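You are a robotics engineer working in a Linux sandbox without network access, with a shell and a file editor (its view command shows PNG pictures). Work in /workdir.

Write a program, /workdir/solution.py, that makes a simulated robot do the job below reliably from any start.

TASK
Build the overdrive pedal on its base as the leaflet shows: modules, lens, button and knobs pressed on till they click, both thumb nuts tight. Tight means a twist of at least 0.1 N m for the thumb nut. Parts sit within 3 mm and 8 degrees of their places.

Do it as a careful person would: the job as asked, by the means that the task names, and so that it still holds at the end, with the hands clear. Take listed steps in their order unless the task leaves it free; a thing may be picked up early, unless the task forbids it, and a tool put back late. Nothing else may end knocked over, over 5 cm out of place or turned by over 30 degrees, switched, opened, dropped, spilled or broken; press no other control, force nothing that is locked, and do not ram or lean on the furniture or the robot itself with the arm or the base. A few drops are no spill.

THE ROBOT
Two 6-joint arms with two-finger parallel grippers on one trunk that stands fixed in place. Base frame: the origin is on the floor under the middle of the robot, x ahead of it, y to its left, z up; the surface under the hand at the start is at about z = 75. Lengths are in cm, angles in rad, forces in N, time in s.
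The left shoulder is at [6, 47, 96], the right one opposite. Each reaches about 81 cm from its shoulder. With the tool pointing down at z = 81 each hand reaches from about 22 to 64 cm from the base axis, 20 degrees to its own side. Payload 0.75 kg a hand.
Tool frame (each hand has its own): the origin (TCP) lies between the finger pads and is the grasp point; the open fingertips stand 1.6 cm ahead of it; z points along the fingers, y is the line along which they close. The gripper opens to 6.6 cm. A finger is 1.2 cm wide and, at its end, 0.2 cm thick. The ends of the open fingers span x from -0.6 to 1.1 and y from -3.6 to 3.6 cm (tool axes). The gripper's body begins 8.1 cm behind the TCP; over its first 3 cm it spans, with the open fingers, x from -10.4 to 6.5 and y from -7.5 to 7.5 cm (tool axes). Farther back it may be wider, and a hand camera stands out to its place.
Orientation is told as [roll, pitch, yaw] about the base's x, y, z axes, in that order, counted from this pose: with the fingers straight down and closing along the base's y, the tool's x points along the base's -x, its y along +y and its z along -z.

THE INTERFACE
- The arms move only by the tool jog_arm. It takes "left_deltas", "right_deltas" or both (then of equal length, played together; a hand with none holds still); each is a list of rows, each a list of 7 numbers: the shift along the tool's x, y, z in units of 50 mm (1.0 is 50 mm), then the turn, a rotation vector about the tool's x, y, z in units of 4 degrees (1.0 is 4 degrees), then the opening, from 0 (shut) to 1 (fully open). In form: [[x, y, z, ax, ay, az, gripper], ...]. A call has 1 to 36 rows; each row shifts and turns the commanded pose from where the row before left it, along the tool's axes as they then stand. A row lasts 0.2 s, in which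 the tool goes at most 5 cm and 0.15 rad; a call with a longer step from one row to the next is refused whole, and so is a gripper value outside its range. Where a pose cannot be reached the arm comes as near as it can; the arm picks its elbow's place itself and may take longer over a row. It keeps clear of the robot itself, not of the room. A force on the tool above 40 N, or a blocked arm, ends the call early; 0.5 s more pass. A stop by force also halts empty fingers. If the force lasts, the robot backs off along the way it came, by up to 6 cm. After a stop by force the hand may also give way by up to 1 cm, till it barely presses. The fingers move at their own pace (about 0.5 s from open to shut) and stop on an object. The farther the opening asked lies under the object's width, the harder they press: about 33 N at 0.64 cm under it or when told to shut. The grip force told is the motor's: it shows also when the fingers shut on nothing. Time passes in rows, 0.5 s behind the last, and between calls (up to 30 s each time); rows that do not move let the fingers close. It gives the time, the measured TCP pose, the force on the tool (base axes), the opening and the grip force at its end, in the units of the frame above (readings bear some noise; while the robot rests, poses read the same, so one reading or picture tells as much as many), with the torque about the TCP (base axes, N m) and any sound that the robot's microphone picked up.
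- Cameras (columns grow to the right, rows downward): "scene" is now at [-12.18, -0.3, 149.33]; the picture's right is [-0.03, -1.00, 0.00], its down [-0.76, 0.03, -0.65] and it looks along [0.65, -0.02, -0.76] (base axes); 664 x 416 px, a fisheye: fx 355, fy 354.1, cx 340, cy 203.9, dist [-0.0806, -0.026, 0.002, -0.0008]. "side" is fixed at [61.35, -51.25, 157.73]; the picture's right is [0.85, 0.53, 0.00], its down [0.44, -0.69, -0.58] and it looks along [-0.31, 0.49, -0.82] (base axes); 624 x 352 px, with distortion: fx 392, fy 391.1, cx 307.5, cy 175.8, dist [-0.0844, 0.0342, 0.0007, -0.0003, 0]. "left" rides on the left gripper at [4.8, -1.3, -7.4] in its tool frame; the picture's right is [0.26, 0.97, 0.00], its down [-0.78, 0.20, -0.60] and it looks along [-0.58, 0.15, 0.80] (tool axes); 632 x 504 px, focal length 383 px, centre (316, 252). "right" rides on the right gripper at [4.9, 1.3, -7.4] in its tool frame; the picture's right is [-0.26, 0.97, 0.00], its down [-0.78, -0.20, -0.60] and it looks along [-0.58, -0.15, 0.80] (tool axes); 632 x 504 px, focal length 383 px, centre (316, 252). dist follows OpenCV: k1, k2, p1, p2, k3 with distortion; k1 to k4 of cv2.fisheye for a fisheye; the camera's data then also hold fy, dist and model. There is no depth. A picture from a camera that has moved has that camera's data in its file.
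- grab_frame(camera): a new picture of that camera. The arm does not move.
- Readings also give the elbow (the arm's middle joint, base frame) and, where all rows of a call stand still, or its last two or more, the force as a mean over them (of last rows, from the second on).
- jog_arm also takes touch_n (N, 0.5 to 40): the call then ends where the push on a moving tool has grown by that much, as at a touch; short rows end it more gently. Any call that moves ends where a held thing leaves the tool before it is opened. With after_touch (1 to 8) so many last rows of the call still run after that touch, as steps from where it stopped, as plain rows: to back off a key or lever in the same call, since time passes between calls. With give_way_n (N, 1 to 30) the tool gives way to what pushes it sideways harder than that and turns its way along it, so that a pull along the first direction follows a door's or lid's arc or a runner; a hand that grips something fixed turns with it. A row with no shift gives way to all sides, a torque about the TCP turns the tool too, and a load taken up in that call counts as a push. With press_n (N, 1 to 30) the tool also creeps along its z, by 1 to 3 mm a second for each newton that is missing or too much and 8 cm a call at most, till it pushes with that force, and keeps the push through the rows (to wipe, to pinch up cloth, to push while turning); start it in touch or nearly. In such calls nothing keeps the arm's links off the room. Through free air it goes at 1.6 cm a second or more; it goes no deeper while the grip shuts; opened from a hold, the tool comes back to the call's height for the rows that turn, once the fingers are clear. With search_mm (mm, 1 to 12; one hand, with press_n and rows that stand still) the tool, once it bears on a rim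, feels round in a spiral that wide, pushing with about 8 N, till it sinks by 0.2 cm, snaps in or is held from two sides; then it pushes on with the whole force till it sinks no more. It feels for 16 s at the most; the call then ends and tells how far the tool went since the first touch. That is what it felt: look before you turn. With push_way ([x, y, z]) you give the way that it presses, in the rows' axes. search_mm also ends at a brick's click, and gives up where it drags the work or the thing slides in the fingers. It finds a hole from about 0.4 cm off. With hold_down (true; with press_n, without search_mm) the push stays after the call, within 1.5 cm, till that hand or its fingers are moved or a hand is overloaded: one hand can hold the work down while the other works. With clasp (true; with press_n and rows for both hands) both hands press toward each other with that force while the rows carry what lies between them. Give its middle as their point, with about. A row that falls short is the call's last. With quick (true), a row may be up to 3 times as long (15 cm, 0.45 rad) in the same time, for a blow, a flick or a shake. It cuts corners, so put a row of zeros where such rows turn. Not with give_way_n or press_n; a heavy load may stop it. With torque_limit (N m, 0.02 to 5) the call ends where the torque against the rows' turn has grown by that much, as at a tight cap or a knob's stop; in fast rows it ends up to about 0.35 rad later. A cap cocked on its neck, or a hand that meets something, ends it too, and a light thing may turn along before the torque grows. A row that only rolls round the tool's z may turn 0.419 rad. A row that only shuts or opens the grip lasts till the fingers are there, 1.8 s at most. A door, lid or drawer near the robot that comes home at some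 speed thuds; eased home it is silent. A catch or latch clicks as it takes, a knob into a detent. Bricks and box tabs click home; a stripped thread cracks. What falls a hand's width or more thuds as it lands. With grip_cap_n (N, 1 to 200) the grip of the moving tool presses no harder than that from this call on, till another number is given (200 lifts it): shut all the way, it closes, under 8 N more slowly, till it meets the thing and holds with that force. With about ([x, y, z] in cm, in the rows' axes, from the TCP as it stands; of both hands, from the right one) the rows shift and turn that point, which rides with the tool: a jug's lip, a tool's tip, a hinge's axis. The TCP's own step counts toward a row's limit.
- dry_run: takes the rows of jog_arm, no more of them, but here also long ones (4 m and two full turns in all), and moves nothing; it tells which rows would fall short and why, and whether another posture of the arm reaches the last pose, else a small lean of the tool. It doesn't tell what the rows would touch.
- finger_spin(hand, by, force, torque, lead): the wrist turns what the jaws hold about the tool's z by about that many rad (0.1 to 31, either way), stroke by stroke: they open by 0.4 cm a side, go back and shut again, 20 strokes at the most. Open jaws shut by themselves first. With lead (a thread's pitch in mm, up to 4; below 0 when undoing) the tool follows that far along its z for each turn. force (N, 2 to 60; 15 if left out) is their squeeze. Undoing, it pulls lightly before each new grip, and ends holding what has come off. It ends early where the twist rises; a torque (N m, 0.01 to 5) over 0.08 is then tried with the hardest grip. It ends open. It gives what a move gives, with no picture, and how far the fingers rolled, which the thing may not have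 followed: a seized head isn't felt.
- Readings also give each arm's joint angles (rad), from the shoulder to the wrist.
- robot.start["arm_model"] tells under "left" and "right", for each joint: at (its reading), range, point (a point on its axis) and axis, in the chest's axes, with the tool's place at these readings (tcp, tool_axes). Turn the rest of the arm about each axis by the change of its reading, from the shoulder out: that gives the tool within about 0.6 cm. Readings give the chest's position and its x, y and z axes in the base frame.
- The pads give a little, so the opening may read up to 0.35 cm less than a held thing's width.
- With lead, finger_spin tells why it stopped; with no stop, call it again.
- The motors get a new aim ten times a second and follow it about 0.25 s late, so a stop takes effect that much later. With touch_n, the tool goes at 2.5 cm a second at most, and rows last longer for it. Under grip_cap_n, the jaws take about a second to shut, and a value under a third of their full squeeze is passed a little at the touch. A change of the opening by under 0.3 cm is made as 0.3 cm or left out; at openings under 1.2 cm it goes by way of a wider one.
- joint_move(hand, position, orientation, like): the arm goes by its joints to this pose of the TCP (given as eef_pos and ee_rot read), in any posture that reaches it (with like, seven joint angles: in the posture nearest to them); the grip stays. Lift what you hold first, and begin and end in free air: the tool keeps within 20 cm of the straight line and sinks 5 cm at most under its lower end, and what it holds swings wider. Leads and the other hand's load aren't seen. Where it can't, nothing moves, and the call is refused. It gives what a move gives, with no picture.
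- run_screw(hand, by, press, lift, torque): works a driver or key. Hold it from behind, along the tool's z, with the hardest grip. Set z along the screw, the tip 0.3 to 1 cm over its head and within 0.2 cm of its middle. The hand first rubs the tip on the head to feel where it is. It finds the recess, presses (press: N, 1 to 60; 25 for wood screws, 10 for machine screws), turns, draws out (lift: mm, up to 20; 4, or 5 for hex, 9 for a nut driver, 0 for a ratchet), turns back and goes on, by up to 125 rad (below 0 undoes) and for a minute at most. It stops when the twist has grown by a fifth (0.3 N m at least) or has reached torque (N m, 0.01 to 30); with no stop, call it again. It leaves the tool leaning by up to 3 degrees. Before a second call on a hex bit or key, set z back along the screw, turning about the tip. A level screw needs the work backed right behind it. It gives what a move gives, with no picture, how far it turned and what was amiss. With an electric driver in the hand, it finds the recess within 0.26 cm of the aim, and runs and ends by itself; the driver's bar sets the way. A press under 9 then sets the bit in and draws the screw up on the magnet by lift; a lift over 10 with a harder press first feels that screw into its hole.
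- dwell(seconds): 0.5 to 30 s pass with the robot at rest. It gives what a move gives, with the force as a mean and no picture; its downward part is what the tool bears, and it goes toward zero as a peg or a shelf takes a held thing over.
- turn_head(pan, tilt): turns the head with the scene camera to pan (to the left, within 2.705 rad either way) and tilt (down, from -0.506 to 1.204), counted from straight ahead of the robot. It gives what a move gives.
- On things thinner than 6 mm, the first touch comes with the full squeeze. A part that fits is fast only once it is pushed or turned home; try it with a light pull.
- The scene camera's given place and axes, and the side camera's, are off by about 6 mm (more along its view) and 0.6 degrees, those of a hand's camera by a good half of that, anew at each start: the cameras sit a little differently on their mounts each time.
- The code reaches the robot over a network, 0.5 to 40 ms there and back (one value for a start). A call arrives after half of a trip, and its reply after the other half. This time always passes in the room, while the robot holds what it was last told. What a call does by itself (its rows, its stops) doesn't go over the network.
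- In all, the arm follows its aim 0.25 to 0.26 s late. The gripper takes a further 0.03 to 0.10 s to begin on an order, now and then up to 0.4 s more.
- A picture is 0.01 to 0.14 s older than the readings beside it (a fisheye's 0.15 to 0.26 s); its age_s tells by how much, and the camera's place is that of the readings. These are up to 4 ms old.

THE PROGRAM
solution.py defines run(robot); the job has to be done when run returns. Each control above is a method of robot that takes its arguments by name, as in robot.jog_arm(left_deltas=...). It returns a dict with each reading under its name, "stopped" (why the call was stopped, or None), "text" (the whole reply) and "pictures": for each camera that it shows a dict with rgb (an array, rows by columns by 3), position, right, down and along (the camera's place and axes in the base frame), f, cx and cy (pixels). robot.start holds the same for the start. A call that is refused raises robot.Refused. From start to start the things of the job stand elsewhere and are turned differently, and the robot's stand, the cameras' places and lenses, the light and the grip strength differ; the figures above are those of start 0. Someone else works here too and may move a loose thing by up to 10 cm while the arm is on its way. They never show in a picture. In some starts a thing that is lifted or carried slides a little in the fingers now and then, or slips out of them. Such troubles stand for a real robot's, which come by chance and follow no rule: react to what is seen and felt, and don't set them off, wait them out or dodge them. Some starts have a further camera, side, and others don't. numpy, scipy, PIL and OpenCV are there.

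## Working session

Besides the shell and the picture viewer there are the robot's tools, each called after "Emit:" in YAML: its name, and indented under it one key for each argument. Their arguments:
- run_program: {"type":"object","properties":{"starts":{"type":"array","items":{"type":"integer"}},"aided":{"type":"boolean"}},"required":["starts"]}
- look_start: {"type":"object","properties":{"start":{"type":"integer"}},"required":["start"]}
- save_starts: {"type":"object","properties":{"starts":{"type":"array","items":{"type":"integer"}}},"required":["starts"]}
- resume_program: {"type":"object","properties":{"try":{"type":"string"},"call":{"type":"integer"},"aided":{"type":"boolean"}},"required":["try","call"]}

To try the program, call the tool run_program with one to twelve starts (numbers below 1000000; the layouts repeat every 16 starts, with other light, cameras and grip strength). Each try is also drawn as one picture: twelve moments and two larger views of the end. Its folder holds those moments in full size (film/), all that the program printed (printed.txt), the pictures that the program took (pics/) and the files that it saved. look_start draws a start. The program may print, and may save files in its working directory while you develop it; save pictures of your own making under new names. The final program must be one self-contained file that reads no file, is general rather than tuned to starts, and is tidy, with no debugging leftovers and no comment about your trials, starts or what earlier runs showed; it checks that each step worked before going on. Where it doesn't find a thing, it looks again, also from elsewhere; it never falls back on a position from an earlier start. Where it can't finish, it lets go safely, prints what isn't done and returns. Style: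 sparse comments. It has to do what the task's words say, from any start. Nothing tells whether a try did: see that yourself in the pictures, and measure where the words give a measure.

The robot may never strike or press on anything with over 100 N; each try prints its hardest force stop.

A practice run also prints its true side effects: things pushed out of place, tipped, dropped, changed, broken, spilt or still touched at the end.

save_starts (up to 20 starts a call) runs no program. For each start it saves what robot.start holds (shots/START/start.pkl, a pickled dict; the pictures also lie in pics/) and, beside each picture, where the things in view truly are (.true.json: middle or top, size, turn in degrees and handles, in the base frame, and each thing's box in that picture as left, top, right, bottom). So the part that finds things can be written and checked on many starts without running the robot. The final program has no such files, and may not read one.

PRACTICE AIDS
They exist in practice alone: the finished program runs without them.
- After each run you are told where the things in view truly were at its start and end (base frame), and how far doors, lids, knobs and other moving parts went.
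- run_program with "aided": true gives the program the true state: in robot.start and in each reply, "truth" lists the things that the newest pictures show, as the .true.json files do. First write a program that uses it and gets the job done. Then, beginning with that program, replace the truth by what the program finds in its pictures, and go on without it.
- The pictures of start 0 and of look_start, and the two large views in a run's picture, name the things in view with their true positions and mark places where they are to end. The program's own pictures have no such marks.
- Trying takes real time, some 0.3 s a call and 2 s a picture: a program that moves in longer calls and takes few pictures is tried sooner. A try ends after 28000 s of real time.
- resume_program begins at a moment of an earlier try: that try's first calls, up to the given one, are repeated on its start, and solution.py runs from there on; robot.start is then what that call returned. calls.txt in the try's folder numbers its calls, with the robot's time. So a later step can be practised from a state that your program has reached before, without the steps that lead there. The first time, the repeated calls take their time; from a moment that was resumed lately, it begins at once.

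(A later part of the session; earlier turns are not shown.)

```bash
cd /workdir; cat dev/src/c_vision.py dev/src/d_arm.py
```

```text
# ---------------------------------------------------------------- fitting shapes to pictures

def sample(image, uv):
    uv = uv.astype(np.float32)
    return cv2.remap(image, uv[..., 0], uv[..., 1], cv2.INTER_LINEAR, borderMode=cv2.BORDER_REPLICATE)


def ramp(x, low, high):
    return np.clip((x - low) / (high - low), 0, 1)


def tints(rgb):
    logs = np.log(rgb + 6)
    return logs[..., 0] - logs[..., 1], logs[..., 2] - logs[..., 1]


def mat_tint(rgb):
    """The tint of the grey-green mat in a picture, or None; it serves as the white balance."""
    small = cv2.resize(rgb, None, fx=0.25, fy=0.25, interpolation=cv2.INTER_AREA).astype(np.float32)
    a, b = tints(small[small[..., 1] > 45])
    green = (a < -0.03) & (a > -0.35) & (b < 0.1) & (b > -0.4) & (a + b < -0.13)
    if green.sum() < 800:
        return None
    a, b = a[green], b[green]
    near = abs(a - np.median(a)) < 0.03
    return np.array([np.median(a[near]), np.median(b[near])]) if near.sum() > 500 else None


# hue, its leeway, and the saturation from which a colour counts
HUES = {"wood": (-60, 22, 0.17), "brass": (-74, 17, 0.4), "yellow": (-82, 17, 0.35), "orange": (-42, 20, 0.4),
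        "red": (-7, 17, 0.45), "green": (-142, 25, 0.35), "blue": (112, 30, 0.35)}
RING = {"white": 0.4, "black": 0.7}


class View:
    """A picture with its camera's pose, and the shapes (in the camera's frame) that may hide things in it."""

    def __init__(self, rgb, f, centre, pose, screens, balance):
        self.rgb, self.f, self.centre, self.pose, self.screens, self.balance = rgb, f, centre, pose, screens, balance
        self.size = np.array(rgb.shape[1::-1])
        self.maps, self.whole, self.light, self.doubt = {}, None, None, 0.15

    def cut(self, low, high, shrink=1):
        """A part of the picture, or a smaller copy, as a view of its own."""
        low = np.clip(low, 0, self.size - 16).astype(int)
        high = np.clip(high, low + 16, self.size).astype(int)
        rgb = cv2.resize(self.rgb[low[1]:high[1], low[0]:high[0]], None, fx=1 / shrink, fy=1 / shrink, interpolation=cv2.INTER_AREA)
        part = View(rgb, self.f / shrink, (self.centre - low + 0.5) / shrink - 0.5, self.pose, self.screens, self.balance)
        part.whole, part.doubt = self.whole or self, self.doubt
        return part

    def around(self, point, radius):
        p = apply(inv(self.pose), point)
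        reach = 1.3 * radius * self.f / max(p[2] - radius / 2, 2) + 12
        return self.cut(self.pixel(p) - reach, self.pixel(p) + reach)

    def brightness(self):
        """How bright the mat is in the whole picture."""
        if self.light is None:
            small = self.cut((0, 0), self.size, 4)
            (a, b), bright = np.array(tints(small.map("smooth"))) - self.balance[:, None, None], small.rgb.max(2)
            mat = (abs(a) < 0.04) & (abs(b) < 0.1) & (bright > 35) & (small.map("clear") > 0)
            self.light = np.median(bright[mat]) if mat.sum() > 200 else 90
        return self.light

    def map(self, name):
        if name not in self.maps:
            self.maps[name] = np.float32(self._make(name))
        return self.maps[name]

    def _make(self, name):
        if name == "smooth":
            return cv2.GaussianBlur(self.rgb.astype(np.float32), (0, 0), 0.6)
        smooth = self.map("smooth")
        if name == "clear":
            clear = np.ones(self.size[::-1], np.uint8)
            for shape, T, grow in self.screens:
                for corners in shape.corners:
                    self.fill(clear, apply(T, corners + grow * unit(corners - corners.mean(0))), 0)
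            return clear
        if name == "edges":
            soft = cv2.GaussianBlur(smooth, (0, 0), 0.7)
            scale = (2.5 + 0.04 * soft.mean(2))[..., None] * 8
            gx, gy = cv2.Sobel(soft, -1, 1, 0) / scale, cv2.Sobel(soft, -1, 0, 1) / scale
            xx, xy, yy = (gx * gx).sum(2), (gx * gy).sum(2), (gy * gy).sum(2)
            field = np.dstack([xx - yy, 2 * xy]) / (xx + yy + np.sqrt(xx + yy) + 0.3)[..., None]
            return field * self.map("clear")[..., None]
        if name == "knots":
            edges, blur = self.map("edges"), self.f / 55
            return 6 * (cv2.GaussianBlur(norm(edges, axis=2), (0, 0), blur) - norm(cv2.GaussianBlur(edges, (0, 0), blur), axis=2))
        if name == "tone":
            a, b = tints(cv2.GaussianBlur(smooth, (0, 0), 0.7))
            return np.stack([a - self.balance[0] - 0.15, b - self.balance[1] - 0.05, smooth.max(2) / (self.whole or self).brightness()])
        a, b, bright = self.map("tone")
        colour, hue = np.hypot(a, b), np.arctan2(b, a) / DEG
        if name in HUES:
            centre, leeway, least = HUES[name]
            return ramp(colour, 0.6 * least, 1.4 * least) * ramp(abs(wrap(hue - centre, 360)), 1.5 * leeway, 0.7 * leeway)
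        grey = ramp(a, -0.11, -0.04) * ramp(a, 0.22, 0.12)
        if name == "mat":
            return ramp(abs(a + 0.14), 0.1, 0.05) * ramp(abs(b + 0.1), 0.26, 0.16)
        if name == "black":
            return ramp(bright, 0.7, 0.4) * ramp(colour, 0.45, 0.25) * np.maximum(grey, ramp(bright, 0.2, 0.1))
        if name == "navy":
            return ramp(bright, 1.1, 0.7) * ramp(b - 0.4 * a, 0.04, 0.14) * ramp(colour, 0.8, 0.55)
        if name == "cream":
            return grey * ramp(b, -0.03, -0.1) * ramp(b, -0.65, -0.45) * ramp(bright, 0.25, 0.5)
        return grey * ramp(b, -0.34, -0.18) * ramp(b, 0.3, 0.2) * ramp(bright, 0.4, 0.7)

    def pixel(self, points):
        return points[..., :2] / np.maximum(points[..., 2:], 0.5) * self.f + self.centre

    def fill(self, image, corners, value, origin=0):
        """Draws the convex solid with these corners (camera frame)."""
        ahead = corners[:, 2] > 0.6
        if ahead.any() and not ahead.all():
            a, b = corners[ahead][:, None], corners[~ahead][None]
            cuts = a + (b - a) * (a[..., 2:] - 0.6) / (a[..., 2:] - b[..., 2:])
            corners = np.vstack([corners[ahead], cuts.reshape(-1, 3)])
        if ahead.any():
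            hull = cv2.convexHull(((self.pixel(corners) - origin) * 16).astype(np.int32))
            cv2.fillConvexPoly(image, hull, value, shift=4)

    def on_plane(self, uv, z):
        ray = self.pose[:3, :3] @ np.r_[(uv - self.centre) / self.f, 1]
        return self.pose[:3, 3] + ray * (z - self.pose[2, 3]) / min(ray[2], -0.02)

    def shows(self, points, others=(), border=5):
        """Which points (camera frame) are inside the picture and not hidden."""
        uv = self.pixel(points)
        seen = (points[:, 2] > 2) & ((uv > border) & (uv < self.size - 1 - border)).all(1)
        for shape, T, grow in self.screens + list(others):
            if seen.any():
                back = inv(T)
                seen[seen] = ~shape.hides(back[:3, 3], apply(back, points[seen]), grow)
        return seen

    def window(self, name, low, size):
        image = self.map(name)
        out = np.zeros((size[1], size[0]) + image.shape[2:], np.float32)
        a, b = np.clip(low, 0, self.size), np.clip(low + size, 0, self.size)
        if (b > a).all():
            out[a[1] - low[1]:b[1] - low[1], a[0] - low[0]:b[0] - low[0]] = image[a[1]:b[1], a[0]:b[0]]
        return out

    def match(self, shape, pose, radius):
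        """How well a shape's edges and colours match the picture, for shifts of up to radius pixels."""
        T = inv(self.pose) @ pose
        trace, nothing = Trace(self, shape, T, bare=True), np.zeros((2 * radius + 1,) * 2, np.float32)
        if len(trace.uv) < 8 or apply(T, shape.middle)[2] < 3:
            return nothing
        low = np.maximum(trace.uv.min(0).astype(int) - 5, -radius)
        size = np.minimum(trace.uv.max(0).astype(int) + 6, self.size + radius) - low
        if (size < 4).any():
            return nothing
        at = np.round(trace.uv - low).astype(int)
        inside = ((at >= 0) & (at < size)).all(1)
        nx, ny = trace.normal.T
        stencil = np.zeros((size[1], size[0], 2), np.float32)
        np.add.at(stencil, (at[inside, 1], at[inside, 0]),
                  (np.c_[nx * nx - ny * ny, 2 * nx * ny] * trace.weight[:, None] / trace.weight.sum())[inside])
        frame = low - radius, size + 2 * radius
        score = cv2.matchTemplate(self.window("edges", *frame), stencil, cv2.TM_CCORR)
        labels = np.full(size[::-1], 255, np.uint8)
        for corners, paint in zip(shape.corners, shape.paints):
            self.fill(labels, apply(T, corners), paint, low)
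        paints, clear = np.bincount(labels.ravel(), minlength=256)[:255], self.window("clear", *frame)
        for paint in np.flatnonzero(paints):
            body = np.uint8(labels == paint)
            ring = np.float32(cv2.dilate(body, np.ones((9, 9))) - cv2.dilate(body, np.ones((3, 3))))
            stencil = np.float32(body / body.sum() - RING.get(PAINTS[paint], 1) * ring / (ring.sum() + 1))
            score += (cv2.matchTemplate(self.window(PAINTS[paint], *frame) * clear, stencil, cv2.TM_CCORR)
                      * 0.6 * np.sqrt(paints[paint]) / np.sqrt(paints).sum())
        return score

    def scan(self, shape, pose, radius):
        """The best match when the shape slides at its height, and its pose there."""
        _, best, _, spot = cv2.minMaxLoc(self.match(shape, pose, radius))
        centre = apply(pose, shape.middle)
        return best, shift(*self.on_plane(self.pixel(apply(inv(self.pose), centre)) + spot - radius, centre[2]) - centre) @ pose

    def blobs(self, name, least):
        """Centres and areas of the patches of a colour."""
        mask = cv2.morphologyEx(np.uint8(self.map(name) * self.map("clear") > 0.5), cv2.MORPH_OPEN, np.ones((2, 2)))
        _, _, stats, centres = cv2.connectedComponentsWithStats(mask)
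        return [(c, area) for c, area in zip(centres[1:], stats[1:, 4]) if area >= least]


def slide(views, shape, pose, reach, plane=(X, Y), reluctance=0.0):
    """Slides a shape in a plane, by up to reach, to where it matches all the views best."""
    steps = np.arange(-int(reach / 0.06), int(reach / 0.06) + 1) * 0.06
    moves = np.stack(np.meshgrid(steps, steps), -1) @ np.array(plane)
    total = -reluctance * norm(moves, axis=-1)
    for view in views:
        uv = view.pixel(apply(inv(view.pose), apply(pose, shape.middle) + moves))
        uv -= uv[len(steps) // 2, len(steps) // 2]
        radius = int(min(abs(uv).max(), 80)) + 1
        total += sample(cv2.dilate(view.match(shape, pose, radius), np.ones((3, 3))), uv + radius) / len(views)
    return total.max(), shift(*moves.reshape(-1, 3)[total.argmax()]) @ pose


class Trace:
    """The visible edge points of a shape in one view, and the picture's edges near them."""

    def __init__(self, view, shape, T, others=(), bare=False):
        self.view, self.shape = view, shape
        P, along, out, weight, paint = shape.outline(inv(T)[:3, 3])
        index = np.flatnonzero(weight > 0)
        index = index[~shape.hides(inv(T)[:3, 3], P[index]) & (apply(T, P[index])[:, 2] > 2)]
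        whole = weight[index].sum()
        self.index = index = index if bare else index[view.shows(apply(T, P[index]), others)]
        self.share = weight[index].sum() / (whole + 1e-9)
        self.points, self.paint = P[index], paint[index].astype(int)
        self.uv = view.pixel(apply(T, self.points))
        run = (view.pixel(apply(T, self.points + 0.01 * along[index])) - self.uv) * 100
        self.along = unit(run)
        self.normal = self.along[:, ::-1] * (1, -1)
        outward = ((view.pixel(apply(T, self.points + 0.01 * out[index])) - self.uv) * self.normal).sum(1)
        self.normal[outward < 0] *= -1
        self.rim = abs(outward) > 1e-9
        self.weight = weight[index] * np.minimum(1, norm(run, axis=1) * min(shape.step, 0.15) / 3)

    def search(self, reach, keep=5):
        """Finds the strongest colour steps across each edge point, within reach pixels."""
        s = np.arange(-reach - 1, reach + 1.1, 0.5)
        line = self.uv[:, None] + s[:, None] * self.normal[:, None]
        if not len(line):
            self.offset = self.strength = np.zeros((0, keep))
            return self
        colour = sum(sample(self.view.map("smooth"), line + k * self.along[:, None]) for k in (-1, 0, 1)) / 3
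        step = norm(colour[:, 2:] - colour[:, :-2], axis=2)
        level = colour[:, 1:-1].mean(2)
        a, b, c = step[:, :-2], step[:, 1:-1], step[:, 2:]
        contrast = b / (2.5 + 0.05 * level[:, 1:-1])
        strength = np.where((b > a) & (b >= c), contrast ** 2 / (1 + contrast ** 2) * (1 + 0.25 * np.log1p(contrast)), 0)
        for paint in np.unique(self.paint[self.rim]):
            if PAINTS[paint] not in ("metal", "chrome", "white"):
                rows = self.rim & (self.paint == paint)
                like = np.pad(sample(self.view.map(PAINTS[paint]), line[rows]), ((0, 0), (3, 3)), "edge")
                strength[rows] *= np.clip(0.7 + 0.6 * (like[:, :-10] - like[:, 10:]), 0.2, 1.15)
        offset = s[2:-2] + 0.25 * (a - c) / np.minimum(a - 2 * b + c, -1e-6) * (strength > 0)
        best = np.argsort(-strength * np.exp(-0.5 * (offset / reach) ** 2), axis=1)[:, :keep]
        self.offset, self.strength = np.take_along_axis(offset, best, 1), np.take_along_axis(strength, best, 1)
        return self

    def pull(self, T, width):
        """The misfit in pixels, its slope for a twist of the shape, and how far each point is trusted."""
        Q = apply(T, self.points)
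        at = ((self.view.pixel(Q) - self.uv) * self.normal).sum(1)
        miss = self.offset - at[:, None]
        belief = self.strength ** 2 / (1 + (miss / width) ** 2) ** 2
        best = belief.argmax(1)[:, None]
        miss = np.take_along_axis(miss, best, 1)[:, 0]
        trust = np.take_along_axis(np.minimum(self.strength, 1), best, 1)[:, 0] / (1 + (miss / width) ** 2) ** 2
        g = np.c_[self.normal, -(self.normal * Q[:, :2]).sum(1) / Q[:, 2]] * self.view.f / Q[:, 2:] @ T[:3, :3]
        return miss, np.c_[g, np.cross(self.points, g)], trust

    def support(self, T):
        """The share of the visible edges that the picture bears out."""
        return (self.pull(T, 1.5)[2] * self.weight).sum() / (self.weight.sum() + 3)


class Fit:
    """Moves shapes until their edges lie on those of the pictures.

    terms lists (view, shape); place(x) gives each shape's pose in its camera's frame; x has the prior spread sigma.
    """

    def __init__(self, terms, place, sigma, reach=(6, 3), x=None, hiding=lambda view: [], faith=1.0):
        sigma = np.asarray(sigma, float)
        x = np.zeros(len(sigma)) if x is None else x
        for width in reach:
            poses = place(x)
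            self.traces = [Trace(view, shape, T, hiding(view) + [(s, U, 0) for (v, s), U in zip(terms, poses) if v is view and U is not T])
                           .search(width) for (view, shape), T in zip(terms, poses)]
            backs = [inv(T) for T in poses]
            chain = slope(lambda y: np.array([untwist(B @ T) for B, T in zip(backs, place(y))]), x)[1]
< truncated lines 280-287 >
...gma ** -2.0))
                x = x + self.cov @ push
        self.x, self.poses = x, place(x)
        self.support = [trace.support(T) for trace, T in zip(self.traces, self.poses)]
        self.seen = [trace.weight.sum() for trace in self.traces]
        self.merit = np.dot(self.support, self.seen) / (sum(self.seen) + 1e-9)


# ---------------------------------------------------------------- the arms

class Trouble(Exception):
    """A step did not go as planned."""


class Lost(Trouble):
    """A part is not where it was thought to be."""

    def __init__(self, thing):
        super().__init__(f"the {thing.kind} went missing")
        self.thing = thing


def hand_pose(yaw, pitch=0.0):
    """Fingers down, the camera looking toward yaw; pitch swings the fingers that way."""
    return turn(Z * yaw) @ turn(Y * (np.pi - pitch))


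class Arm:
    JOINTS = [0, 1, 3, 4, 5, 6]
    FRICTION = np.array([4.4, 11.5, 6.5, 2, 2, 3]) * 1e-3     # how far a joint trails its aim
    SAG = np.array([0, -7, -4.3, 0, 0, 0]) * 1e-3
    STIFFNESS = np.array([44, 182, 220, 28, 80, 10]) * 100   # N cm per rad
    GRAIN = np.repeat((0.01, 0.01 * DEG), 3)                 # what the robot rounds its rows to
    PLAY = np.array([1, 1, 1, 1.5, 2, 7]) * 1e-3
    WOBBLE = np.array([1, 1, 1.5, 1.5, 2, 3]) * 1e-3         # what the calibration cannot foresee
    # errors: joint offsets, bending under weight, play in the gears, the shoulder's and the flange's pose
    USUAL = np.r_[np.zeros(6), 0, -0.008, -0.017, 0, -0.008, 0, -PLAY * (0.8, 0.5, 0.5, 0.5, 0.8, 0.9), np.zeros(12)]
    SPREAD = np.r_[0.02, 0.025, 0.03, 0.045, 0.045, 0.06, 1e-4, 0.008, 0.01, 0.012, 0.012, 0.01, PLAY * 0.5,
                   0.15, 0.15, 0.15, 0.006, 0.006, 0.002, 0.15, 0.1, 0.2, 0.005, 0.005, 0.005]

    def __init__(self, robot, name):
        self.robot, self.name, self.side = robot, name, 1 if name == "left" else -1
        model, start = robot.start["arm_model"][name], robot.start
        chest = axes_pose(start["chest position"], start["chest axes"])
        self.at, self.range = (np.array(model[key])[self.JOINTS] for key in ("at", "range"))
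        self.pivots = apply(chest, np.array(model["point"])[self.JOINTS])
        self.axes = unit(np.array(model["axis"])[self.JOINTS] @ chest[:3, :3].T)
        self.flange = chest @ axes_pose(model["tcp"], model["tool_axes"])
        self.shoulder = self.pivots[1]
        self.upper, self.fore, self.reach = norm(np.diff(np.vstack([self.pivots[[1, 2, 4]], self.flange[:3, 3]]), axis=0), axis=1)
        self.zero = 0
        self.zero = self.at - self.rough_joints(self.flange)
        self.errors, self.slack, self.trim = self.USUAL.copy(), np.zeros(6), np.eye(4)
        self.q, self.opening, self.held, self.hold, self.clasp = self.at, 6.6, None, None, 0
        self.read(start)
        self.lag, self.friction, self.gain = self.SAG, self.FRICTION, 0.7
        self.aim, self.anchored, self.clicked = self.q + self.lag, False, False
        picture = start["pictures"][name]
        self.mount = inv(self.chain(self.q)[0]) @ axes_pose(picture["position"], [picture[k] for k in ("right", "down", "along")])
        self.balance = np.array([-0.12, -0.13])

    def chain(self, q):
        """The tool's pose as the motors tell it, and each joint's axis and a point on it."""
        T, axes, pivots = np.eye(4), np.empty((6, 3)), np.empty((6, 3))
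        for i, (axis, pivot, angle) in enumerate(zip(self.axes, self.pivots, q - self.at)):
            axes[i], pivots[i] = T[:3, :3] @ axis, T[:3, :3] @ pivot + T[:3, 3]
            step = turn(axis * angle)
            step[:3, 3] = pivot - step[:3, :3] @ pivot
            T = T @ step
        return T @ self.flange, axes, pivots

    def tool(self, q=None, slack=None, errors=None):
        """Where the tool truly is."""
        q, slack = (self.q if q is None else q), (self.slack if slack is None else slack)
        e = self.errors if errors is None else errors
        T, axes, pivots = self.chain(q)
        arm = apply(T, np.array([-1.5, 0, -10])) - pivots
        lever = (axes[:, 0] * arm[:, 1] - axes[:, 1] * arm[:, 0]) / 30
        T = self.chain(q + e[:6] + e[6:12] * lever + e[12:18] * slack)[0]
        T = shift(*self.shoulder) @ twist(e[18:24]) @ shift(*-self.shoulder) @ T @ twist(e[24:])
        return self.trim @ T if errors is None else T

    def wrist(self, T):
        return T[..., :3, 3] - self.reach * T[..., :3, 2] - self.shoulder

    def stretch(self, T):
        return norm(self.wrist(T))

    def rough_joints(self, T):
        wrist = self.wrist(T)
        d, a, b = np.clip(norm(wrist), 5, self.upper + self.fore - 0.01), self.upper, self.fore
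        waist = np.arctan2(wrist[1], wrist[0])
        shoulder = np.arccos(wrist[2] / norm(wrist)) - np.arccos((a * a + d * d - b * b) / (2 * a * d))
        elbow = np.pi - np.arccos((a * a + b * b - d * d) / (2 * a * b))
        M = (turn(Z * waist) @ turn(Y * (shoulder + elbow))).T @ T
        roll, spin = np.arctan2(M[1, 2], M[0, 2]), np.arctan2(M[2, 1], -M[2, 0])
        return np.array([-self.side * waist, shoulder, elbow, -self.side * roll, lean(M), -self.side * spin]) + self.zero

    def reaches(self, T, stretch=58.8, spare=0.1):
        q, spare = self.rough_joints(T) - self.errors[:6], spare * np.array([1, 0.4, 1, 1, 1, 1])
        if not (24 < self.stretch(T) < stretch and q[4] > 0.3 and abs(q[3]) < 1.7
                and (q > self.range[:, 0] + spare).all() and (q < self.range[:, 1] - spare).all()):
            return False
        return TRUNK.distance(apply(self.chain(q)[0], PALMS[self.side].points) - self.shoulder * (1, 0, 1)) > 0.4

    def refine(self, T, q, pose_of):
        for _ in range(8):
            here, axes, pivots = self.chain(q)
            miss = gap(pose_of(q), T)
            J = np.vstack([np.cross(axes, here[:3, 3] - pivots).T, axes.T * 20])
            q = q + np.linalg.solve(J.T @ J + 1e-3 * np.eye(6), J.T @ (miss * (1, 1, 1, 20, 20, 20)))
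            if norm(miss) < 1e-3:
                break
        return q

    def joints(self, T, slack=None):
        T = shift(*unit(self.wrist(T)) * min(60 - self.stretch(T), 0)) @ T
        return self.refine(T, self.rough_joints(T) - self.errors[:6], lambda q: self.tool(q, slack))

    def read(self, reply):
        roll, pitch, yaw = reply[self.name + "_ee_rot"]
        T = shift(*reply[self.name + "_eef_pos"]) @ turn(Z * yaw) @ turn(Y * pitch) @ turn(X * roll) @ turn(Y * np.pi)
        q = np.array(reply[self.name + "_joint angles"])[self.JOINTS]
        self.q = (q + self.refine(T, q, lambda q: self.chain(q)[0])) / 2
        self.reply, self.width = reply, reply[self.name + "_grip_width"]
        self.force, self.torque = np.array(reply[self.name + "_wrist_force"]), np.array(reply[self.name + "_ft_torque"])
        if self.held:
            self.held.pose = self.tool() @ self.hold

    def play(self, poses, aim, **options):
        """Plays one row for each pose on the way to this aim; tells whether the arm was stopped."""
        T, rows = self.chain(self.aim)[0], []
        for pose in poses:
            row = np.round(untwist(inv(T) @ pose) / self.GRAIN) * self.GRAIN
            T = T @ twist(row)
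            rows.append([*map(float, row / np.repeat((5, 4 * DEG), 3)), float(np.clip(self.opening / 6.6, 0, 1))])
        self.read(self.robot.jog_arm(**{self.name + "_deltas": rows}, **options))
        text, self.aim = self.reply["text"], self.refine(T, aim, lambda q: self.chain(q)[0])
        self.clicked |= "snap" in text or "click" in text
        stopped = bool(self.reply["stopped"]) or "out of reach" in text or abs(aim - self.q).max() > 0.25
        if stopped:
            self.aim, self.lag, self.gain = self.q, self.SAG, 0.7
        if self.held and self.width < self.clasp - 0.35:
            thing, self.held = self.held, None
            raise Lost(thing)
        return stopped

    def send(self, aims, **options):
        knots, aims = [self.aim] + list(aims), []
        for a, b in zip(knots, knots[1:]):
            step = gap(self.chain(a)[0], self.chain(b)[0])
            aims += list(np.linspace(a, b, int(max(norm(step[:3]) / 4.5, norm(step[3:]) / 0.135)) + 2)[1:])
        calls = [aims[i:i + 36] for i in range(0, len(aims), 36)]
        return any(self.play([self.chain(q)[0] for q in call], call[-1], **options) for call in calls)

    def follow(self, path, pace=3.5, free=True, **options):
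        """Goes through these joint angles, with the aim ahead by what friction takes, and eases out at the end."""
        knots, steps = [self.q] + list(path), []
        for a, b in zip(knots, knots[1:]):
            poses = [self.chain(a + (b - a) * t)[0] for t in np.linspace(0, 1, 7)]
            moves = np.array([gap(A, B) for A, B in zip(poses, poses[1:])])
            n = int(6 * max(norm(moves[:, :3], axis=1).max() / pace, norm(moves[:, 3:], axis=1).max() / min(0.11, pace / 4))) + 1
            steps += [a + (b - a) * (i + 1) / n for i in range(n)]
        last = ([self.q] + steps)[-2]
        steps[-1:] = [last + (steps[-1] - last) * t for t in (0.55, 0.85, 1, 1)]
        start, before, aims, slack = self.q, self.q, [], self.slack
        side = np.clip((self.aim - self.q - self.lag) / self.friction, -1, 1) * (abs(steps[-1] - start) > 5e-4)
        for q in steps:
            side = np.clip(side + (q - before) / 5e-4, -1, 1)
            slack = np.clip(slack + (q - before) / self.PLAY, -1, 1)
            aims.append(q + self.lag + side * self.friction)
            before = q
        stopped = self.send(aims, **options)
        self.slack = slack if len(path) > 1 or abs(self.q - start).max() > 0.1 else np.clip(self.slack + (self.q - start) / self.PLAY, -1, 1)
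        if free and not stopped:
            short = np.clip(steps[-1] - self.q, -0.04 * self.gain, 0.04 * self.gain) * (abs(side) == 1)
            MOVES.append((self.name, start, steps[-1], self.q, self.aim, side, len(steps), self.force, self.reply[self.name + "_ft_torque"]))
            self.lag = np.clip(self.lag + self.gain * short, self.SAG - 0.03, self.SAG + 0.03)
            if self.gain == 0.2:
                self.friction = np.clip(self.friction + 0.06 * short * side, 0.5 * self.FRICTION, 1.6 * self.FRICTION)
            self.gain = max(self.gain / (1 + 0.6 * self.gain), 0.2)
        return stopped

    def line(self, T, pace=3.5, **options):
        here = self.tool()
        way = gap(here, T)
        n = int(max(norm(way[:3]) / 1.5, norm(way[3:]) / 0.1)) + 1
        return self.follow([self.joints(nudge(here, way * (i + 1) / n)) for i in range(n)], pace, **options)

    def settle(self, T, close=0.05, tries=6):
        """Creeps up on a pose till the readings agree with it."""
        for _ in range(tries):
            miss = gap(self.tool(), T)
            if norm(miss[:3] * (1, 1, 0.5)) < close and norm(miss[3:]) < close * 0.25:
                break
            goal = self.joints(T)
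            self.follow([self.joints(T, np.clip(self.slack + (goal - self.q) / self.PLAY, -1, 1))])

    def roll(self, angle, pace, **options):
        """Turns the last joint alone."""
        T, angles = self.chain(self.aim)[0], np.linspace(0, angle, int(abs(angle) / pace) + 2)[1:]
        return self.play([T @ turn(Z * a) for a in angles], self.aim - self.side * angle * np.eye(6)[5], **options)

    def relax(self):
        """Takes the strain off the joints, so that they stay where they are."""
        self.send([self.q + self.lag])

    def grip(self, opening, **options):
        self.opening = opening
        self.send([self.q + self.lag] * 2, **options)

    def push(self, forces, **options):
        """Presses straight down where the tool is, with one force for each row."""
        T, axes, pivots = self.chain(self.q)
        levers = -np.cross(axes, apply(T, np.array([PAD, 0, TIP])) - pivots)[:, 2]
        return self.send([self.q + self.lag + levers * force / self.STIFFNESS for force in forces], **options)

    def pieces(self, T, width):
        """The gripper's shapes and their poses."""
        return [(PALMS[self.side], T)] + [(shapes[s], T @ shift(0, s * width / 2, 0))
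                                          for s in (1, -1) for shapes in (FINGERS, KNUCKLES)]

    def bones(self, q):
        pivots = self.chain(q)[2]
        return np.vstack([np.linspace(pivots[1], pivots[2], 7), np.linspace(pivots[2], pivots[4], 9)])


class Calibration:
    """Finds both arms' errors and the pedal's pose from sightings of the pedal."""

    def __init__(self, arms, pedal):
        self.arms, self.guess, self.sightings = arms, pedal, []
        self.usual = np.r_[Arm.USUAL, Arm.USUAL, np.zeros(4)]
        self.spread = np.r_[Arm.SPREAD, Arm.SPREAD, 3, 3, 0.3, 0.1]
        self.x, self.cov = self.usual.copy(), np.diag(self.spread ** 2)

    def pedal(self, x=None):
        x = (self.x if x is None else x)[-4:]
        return nudge(self.guess, np.r_[x[:3], 0, 0, x[3]])

    def share(self, arm):
        return np.r_[np.arange(30) + 30 * self.arms.index(arm), 60:64]

    def expect(self, arm, q, slack, x):
        return inv(arm.tool(q, slack, x[:30]) @ arm.mount) @ self.pedal(x)

    def linear(self, arm, q, slack):
        x = self.x[self.share(arm)]
        back = inv(self.expect(arm, q, slack, x))
        J = np.zeros((6, len(self.x)))
        J[:, self.share(arm)] = slope(lambda y: untwist(back @ self.expect(arm, q, slack, y)), x)[1]
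        wobble = J[:, self.share(arm)[:6]] * Arm.WOBBLE
        return J, wobble @ wobble.T + np.diag([0.03, 0.03, 0.03, 1e-3, 1e-3, 1e-3]) ** 2

    def doubt(self, arm):
        """The covariance of the pedal's pose as this arm's camera will see it now."""
        J, noise = self.linear(arm, arm.q, arm.slack)
        return noise / 4 if arm.anchored else (J @ self.cov @ J.T + noise) * 2

    def add(self, arm, seen, info):
        error = inv(info / 6 + np.diag(np.repeat((5, 0.3), 3) ** -2.0))
        self.sightings.append([arm, arm.q, arm.slack, seen, error, None])
        for _ in range(3 if len(self.sightings) < 20 else 1):
            H, push = np.diag(self.spread ** -2.0), (self.usual - self.x) / self.spread ** 2
            for sighting in self.sightings:
                arm, q, slack, seen, error, linear = sighting
                if linear is None or len(self.sightings) in (2, 5, 9, 14, 19):
                    sighting[5] = linear = self.linear(arm, q, slack)
                miss = untwist(inv(self.expect(arm, q, slack, self.x[self.share(arm)])) @ seen)
                weight = inv(linear[1] + error)
                if sighting is not self.sightings[-1] or _ or len(self.sightings) >= 20:
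                    weight = weight / max(1, miss @ weight @ miss / 15)
                H += linear[0].T @ weight @ linear[0]
                push += linear[0].T @ weight @ miss
            self.cov = inv(H)
            self.x = self.x + self.cov @ push
        for arm in self.arms:
            arm.errors = self.x[self.share(arm)[:30]]
```

```bash
cd /workdir; cat dev/src/e_bench.py
```

```text
# ---------------------------------------------------------------- the bench: what stands where, and moving among it

class Thing:
    def __init__(self, kind, pose, shape=None):
        self.kind, self.pose, self.shape = kind, pose, (shape or SHAPES[kind]).pack()
        self.sort, self.step = KINDS.get(kind), None

    @property
    def centre(self):
        return apply(self.pose, self.shape.middle)

    def holds(self, point, margin):
        return self.shape.distance(apply(inv(self.pose), point[None]), 1) < margin


def apart(a, A, b, B, limit):
    """The distance between two posed shapes, if under limit."""
    a.pack(), b.pack()
    if norm(apply(A, a.middle) - apply(B, b.middle)) > a.radius + b.radius + max(limit, 0):
        return limit
    T = inv(B) @ A
    return a.distance(apply(inv(T), b.points), b.distance(apply(T, a.points), limit))


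class Bench:
    def __init__(self, robot):
        self.robot = robot
        self.arms = [Arm(robot, "left"), Arm(robot, "right")]
        self.base, self.calibration, self.things = None, None, []
        self.mat, self.wall = None, np.inf
        self.trying, self.failed = None, []     # the hand pose being worked toward, and those that led to trouble

    def other(self, arm):
        return self.arms[arm is self.arms[0]]

    def level(self, height):
        return (self.base.pose[2, 3] if self.base else 77) + height

    def room(self, arm, T, width, load=(), skip=(), limit=1.5, enough=-0.2):
        """The least gap between the hand at T, with its load, and what is on the bench; or the first one under enough."""
        pieces = arm.pieces(T, width) + [(shape, T @ hold) for shape, hold in load]
        other = self.other(arm)
        things = [(t.shape, t.pose) for t in self.things if t.pose is not None and t not in skip and t not in (arm.held, other.held)
                  and norm(t.centre - T[:3, 3]) < t.shape.radius + 26]
        for shape, pose in pieces:
            corners = apply(pose, np.vstack(shape.corners))
            limit = min(limit, corners[:, 2].min() - self.level(TABLE if self.mat else MAT), self.wall - corners[:, 0].max())
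            for obstacle, place in things:
                limit = apart(shape, pose, obstacle, place, limit)
            if limit < enough:
                return limit
        return limit

    def between(self, arm, T, width, load=()):
        """What is left of the gap that an arm at T should keep from the other arm."""
        other = self.other(arm)
        there = other.tool()
        if norm(there[:3, 3] - T[:3, 3]) > 50:
            return 2
        theirs, bones, mine = other.pieces(there, other.width), other.bones(other.q), arm.bones(arm.rough_joints(T))
        if other.held:
            theirs.append((other.held.shape, there @ other.hold))
        gaps = [norm(mine[:, None] - bones, axis=2).min() - 12, theirs[0][0].distance(apply(inv(there), mine), 10) - 8]
        for shape, pose in arm.pieces(T, width) + [(shape, T @ hold) for shape, hold in load]:
            gaps += [shape.distance(apply(inv(pose), bones), 10) - 8] + [apart(shape, pose, b, B, 5) - 3 for b, B in theirs]
        return min(gaps)

    def raised(self, arm, T, height):
        """The pose lifted to a height, and drawn in toward the shoulder as far as the reach asks."""
        T = shift(0, 0, max(0, height - T[2, 3])) @ T
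        inward = unit((arm.shoulder - T[:3, 3]) * (1, 1, 0))
        for _ in range(20):
            if arm.stretch(T) > 59.2:
                T = shift(*inward * 0.5) @ T
        return T

    def way_out(self, arm, T, width, load):
        """Poses that lead straight back from T till the hand and its load are clear of the things behind the mat."""
        axis = (T @ arm.hold)[:3, 0] * (1, 1, 0) if arm.held and arm.held.sort.big else X
        back = 0.3 * Z - (axis * np.sign(axis[0]) if abs(axis[0]) > 0.5 else X)
        others, way = [t for t in self.things if "clutter" not in t.kind], [T]
        while len(way) < 12 and self.room(arm, way[-1], width, load, others) < (1 if len(way) > 1 else 0):
            way.append(shift(*2 * back) @ way[-1])
        return way

    def route(self, arm, T, width, margin=1.0):
        """Joint angles that lead to T with room all the way, or None."""
        load = [(arm.held.shape, arm.hold)] if arm.held else []
        least = min(self.between(arm, arm.tool(), width, load) - 0.3, 0)
        if self.between(arm, T, width, load) < 0:
            return None
        zones = [t for t in self.things if "clutter" in t.kind]
        out, into = (self.way_out(arm, P, width, load) for P in (arm.tool(), T))
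        ends = [(way[0][:3, 3], self.room(arm, way[0], width, load, zones if way[1:] else (), enough=-9) - 0.1) for way in (out, into)]

        def free(path, skip=()):
            for a, b in zip(path, path[1:]):
                n = int(norm((b - a) * (55, 50, 35, 20, 20, 12)) / 1.5) + 1
                for t in np.random.default_rng(0).permutation(n):
                    P = arm.tool(a + (b - a) * (t + 0.5) / n)
                    need = min(margin, *(min(room + 0.7 * d, max(room, -0.1) + 0.12 * d) for p, room in ends for d in [norm(P[:3, 3] - p)]))
                    if self.room(arm, P, width, load, skip, 1.0, need) < need or self.between(arm, P, width, load) < least:
                        return False
            return True

        def detours():
            yield []
            here, there = out[-1], into[-1]
            low = max(min(here[2, 3], there[2, 3]), self.level(3))
            for back, rise in itertools.product((0, 7, 14), (1.5, 4, 7, 10, 14, 19)):
                first, last = (self.raised(arm, P, low + rise) for P in (here, there))
                aside = [shift(-back, arm.side * back / 2, 0) @ P for P in (first, last) if back]
                start, end = (nudge(P, gap(P, top) * min(2 / rise, 0.5)) for P, top in ((here, first), (there, last)))
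                yield [arm.joints(P) for P in (start, first, *aside, last, end)]

        head, tail = [arm.q] + [arm.joints(P) for P in out[1:]], [arm.joints(P) for P in into[::-1]]
        if free(head, zones) and free(tail, zones):
            return next((head[1:] + way + tail for way in detours() if free(head[-1:] + way + tail[:1])), None)
        return None

    def travel(self, arm, T, opening=None):
        opening = arm.opening if opening is None else opening
        width = arm.width if arm.held else max(opening, arm.width)
        path = self.route(arm, T, width)
        if path is None and self.park(self.other(arm)):
            path = self.route(arm, T, width)
        path = path or self.route(arm, T, width, 0.4) or self.route(arm, T, width, 0.1)
        if path is None:
            raise Trouble(f"no free way for the {arm.name} arm")
        arm.opening = opening
        if norm(arm.tool()[:3, 3] - T[:3, 3]) > 6:
            arm.trim, arm.anchored = np.eye(4), False
            path[-1] = arm.joints(T)
        if arm.follow(path, 2.5 if arm.held else 3.5):
            raise Trouble(f"the {arm.name} arm was stopped on its way")

    def park(self, arm):
        """Takes an arm out of the other's way; tells whether it moved."""
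        T = shift(31, arm.side * 40, self.level(20)) @ hand_pose(-arm.side * 0.3)
        if norm(arm.tool()[:3, 3] - T[:3, 3]) < 3:
            return False
        path = self.route(arm, T, arm.width) or self.route(arm, T, arm.width, 0.3)
        if path:
            arm.follow(path)
        return bool(path)

    def viewpoint(self, arm, target, distance, orientation, ray=17 * DEG):
        """The tool's pose that puts the target in the clear part of the picture."""
        eye = arm.mount[:3, 3]
        spot = eye + distance * unit(np.array([-np.tan(ray), -eye[1] / distance, 1]))
        return shift(*target) @ orientation @ shift(*-spot)

    def look(self, arm, picture=None):
        picture = picture or self.robot.grab_frame(camera=arm.name)["pictures"][arm.name]
        tool, other = arm.tool(), self.other(arm)
        back = inv(tool @ arm.mount)
        screens = [(shape, back @ T, 0.1 if self.calibration else 0.5) for shape, T in arm.pieces(tool, arm.width)[1:]]
        screens += [(shape, back @ T, 0.25) for shape, T in other.pieces(other.tool(), other.width)]
        centre = np.array([picture["cx"], picture["cy"]]) - 0.5
        return View(picture["rgb"], picture["f"], centre, tool @ arm.mount, screens, arm.balance)

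    # -- calibration

    def find_base(self):
        """Looks over the bench till one of the hands sees the base plate."""
        spots = [(x, y, yaw) for yaw in (0, 0.7) for x, y in ((33, 8), (33, 22), (42, 10), (26, 5))]
        for (x, y, yaw), arm in itertools.product(spots, self.arms):
            self.park(self.other(arm))
            self.travel(arm, shift(x, arm.side * y, self.level(24)) @ hand_pose(-arm.side * yaw), 6.6)
            view = self.look(arm)
            tint = mat_tint(view.rgb)
            view.balance = view.balance if tint is None else tint
            guesses = []
            for centre, area in view.blobs("blue", 40):
                p = view.on_plane(centre, self.level(-0.7))
                if 0.3 < area / (2 * view.f / norm(p - view.pose[:3, 3])) ** 2 < 2:
                    guesses += [view.scan(BASE, shift(*p) @ turn(Z * a) @ shift(-SWITCH, 0, 0), 8)
                                for a in np.arange(0, 360, 5) * DEG]
            if guesses:
                T = max(guesses, key=lambda guess: guess[0])[1]
                fit = Fit([(view, BASE)], lambda d: [inv(view.pose) @ nudge(T, d)], [1.5] * 3 + [0.06] * 3, (10, 6, 4, 3))
                if fit.support[0] > 0.6 and fit.seen[0] > 100:
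                    self.base = Thing("base", T, BASE)
                    self.things.append(self.base)
                    self.wall = T[0, 3] + 13
                    return arm
        raise Trouble("the base plate was not found")

    def fit_mount(self, arm, shots):
        """Finds where the camera sits on the gripper, from the fingers' edges in (view, opening) pairs."""
        bare = [(View(v.rgb, v.f, v.centre, None, [], arm.balance), w) for v, w in shots]
        terms = [(view, FINGERS[s]) for view, _ in bare for s in (1, -1)]
        sigma = np.array([0.25, 0.25, 0.35, 0.007, 0.007, 0.007])

        def place(x):
            back = inv(arm.mount @ twist(x))
            return [back @ shift(0, s * w / 2, 0) for _, w in bare for s in (1, -1)]

        traces = [Trace(view, shape, T) for (view, shape), T in zip(terms, place(np.zeros(6)))]
        shades = [np.log(trace.view.map("smooth").mean(2) + 10) for trace in traces]

        def contrast(x, d):
            total = 0
            for trace, shade, T in zip(traces, shades, place(x)):
                uv, n = trace.view.pixel(apply(T, trace.points[trace.rim])), trace.normal[trace.rim] * d
                total += np.minimum(np.diff(sample(shade, np.stack([uv - n, uv + n])), axis=0), 0.6).sum()
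            return total

        x = np.zeros(6)
        for d in (14, 8, 4, 2):
            best = contrast(x, d)
            for _, step in itertools.product(range(4), np.vstack([np.eye(6)[:3], -np.eye(6)[:3]]) * d * 0.012):
                while (score := contrast(x + step, d)) > best:
                    x, best = x + step, score
        fit = Fit(terms, place, sigma, (5, 3, 3), x)
        if np.mean(fit.support) < 0.5:
            raise Trouble(f"the {arm.name} fingers were not made out")
        arm.mount = arm.mount @ twist(fit.x)
        return fit

    def in_way(self, view, but):
        """The parts that may hide others in a view."""
        back = inv(view.pose)
        return [(t.shape, back @ t.pose, 0.05) for t in self.things if t not in but and t.sort and t.pose is not None]

    def leads(self, view, doubt):
        """The likeliest ways in which a view may be off, in units of the doubt, when that is large."""
        small, corners, leads = view.cut((0, 0), view.size, 2), BASE.points[::len(BASE.points) // 12], []
        pedal = inv(view.pose) @ self.base.pose
        for x in np.random.default_rng(0).normal(size=(30, 6)):
            for radius in (60, 6):
                _, score, _, spot = cv2.minMaxLoc(small.match(BASE, self.base.pose @ twist(doubt @ x), radius))
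                J = slope(lambda y: small.pixel(apply(pedal @ twist(doubt @ y), corners)).ravel(), x)[1] / 3
                x = x + np.linalg.solve(J.T @ J + np.eye(6), J.T @ np.tile(np.subtract(spot, radius) / 3, len(corners)) - x)
            leads.append((score - 0.003 * x @ x, x))
        return [x for _, x in sorted(leads, key=lambda lead: -lead[0])[:6]]

    def anchor(self, arm, view, learn=True):
        """Corrects a view's pose, and the arm's, by what is fixed to the pedal; the calibration learns from it."""
        fixed = self.fixed()
        doubt = np.linalg.cholesky(self.calibration.doubt(arm))
        pedal = inv(view.pose) @ self.base.pose
        blur = norm(doubt[:3], axis=1).max() * view.f / norm(pedal[:3, 3])
        inner = [inv(self.base.pose) @ t.pose for t in fixed]

        def attempt(x):
            return Fit([(view, t.shape) for t in fixed], lambda y: [pedal @ twist(doubt @ y) @ T for T in inner],
                       np.ones(6), (10, 6, 4, 3) if blur > 4 else (8, 4, 3), x, lambda v: self.in_way(v, fixed))

        fit, unsure = attempt(None), blur > 4 and len(fixed) == 1
        if unsure and fit.merit < 0.78 and sum(fit.seen) > 60:
            fit = max([fit] + [attempt(x) for x in self.leads(view, doubt)], key=lambda fit: fit.merit)
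            fit = max(fit, attempt(fit.x), key=lambda fit: fit.merit)
        self.last = fit
        if sum(fit.seen) < 60 or fit.merit < (0.62 if unsure else 0.5):
            return False
        seen = pedal @ twist(doubt @ fit.x)
        if learn:
            self.calibration.add(arm, seen, inv(doubt).T @ fit.info @ inv(doubt))
            move = self.calibration.pedal() @ inv(self.base.pose)
            for thing in self.things:
                thing.pose = None if thing.pose is None else move @ thing.pose
        view.pose, view.doubt = self.base.pose @ inv(seen), 0.05
        self.trim(arm, view.pose)
        return True

    def trim(self, arm, camera):
        arm.trim, arm.anchored = camera @ inv(arm.tool(errors=arm.errors) @ arm.mount), True
        arm.read(arm.reply)

    def fixed(self):
        """What is fitted to the pedal and serves as a landmark."""
        return [t for t in self.things if t is self.base or t.step and (t.sort.big or t.step.z >= COVER_TOP)]

    def calibrate(self):
        first = self.find_base()
        self.calibration, views = Calibration(self.arms, self.base.pose), []
        for arm in (first, self.other(first)):
            self.park(self.other(arm))
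            shots = []
            for opening in (2.4, 4.2, 6.6):
                self.travel(arm, shift(31 + opening / 2, arm.side * 20, self.level(17)) @ hand_pose(0, -0.2), opening)
                arm.grip(opening)
                shots.append((self.look(arm), arm.width))
            tints_seen = [t for t in (mat_tint(view.rgb) for view, _ in shots) if t is not None]
            arm.balance = np.median(tints_seen, axis=0) if tints_seen else arm.balance
            self.last = self.fit_mount(arm, shots)
            log('mount', arm.name, self.last.x, np.round(self.last.support, 2), arm.balance)
            taken = []
            for yaw, pitch, distance, along in ((0, 10, 31, 0), (45, 20, 24, 0), (90, 5, 22, 2), (130, 0, 26, 0), (60, 40, 17, -3),
                                                (20, 30, 19, 3), (0, 0, 16, 5), (-45, 0, 24, 2), (-90, 0, 20, 3), (75, 15, 15, 5),
                                                (30, -15, 27, 0)):
                target = self.base.pose[:3, 3] + Y * arm.side * along
                view = self.glance(arm, target, distance, hand_pose(-arm.side * yaw * DEG, pitch * DEG))
                taken += [(view, inv(self.base.pose) @ view.pose)] if view and view.anchored else []
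            if len(taken) < 6:
                raise Trouble(f"the {arm.name} camera could not be calibrated")
            views += taken
        for view, pose in views:
            view.pose = self.base.pose @ pose
        return [view for view, _ in views]

    def glance(self, arm, target, distance, orientation, ray=25 * DEG):
        """A view of the target from about this way, or None."""
        outward = unit((target - arm.shoulder) * (1, 1, 0))
        for tilt, more in itertools.product(np.arange(0, 50, 5) * DEG, (0, 3)):
            T = self.viewpoint(arm, target, distance + more, turn(np.cross(outward, Z) * tilt) @ orientation, ray)
            if arm.reaches(T, 57.5) and self.room(arm, T, 6.6, limit=3) >= 2:
                self.travel(arm, T, 6.6)
                view, arm.anchored = self.look(arm), False
                before = view.pose
                view.anchored = self.anchor(arm, view)
                view.maps.clear()
                log('glance', arm.name, view.anchored, round(tilt / DEG), np.round(self.last.support, 2), np.round(self.last.seen), untwist(inv(inv(before) @ self.base.pose) @ inv(view.pose) @ self.base.pose) * np.repeat((10, 1 / DEG), 3))
                return view
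        return None
```

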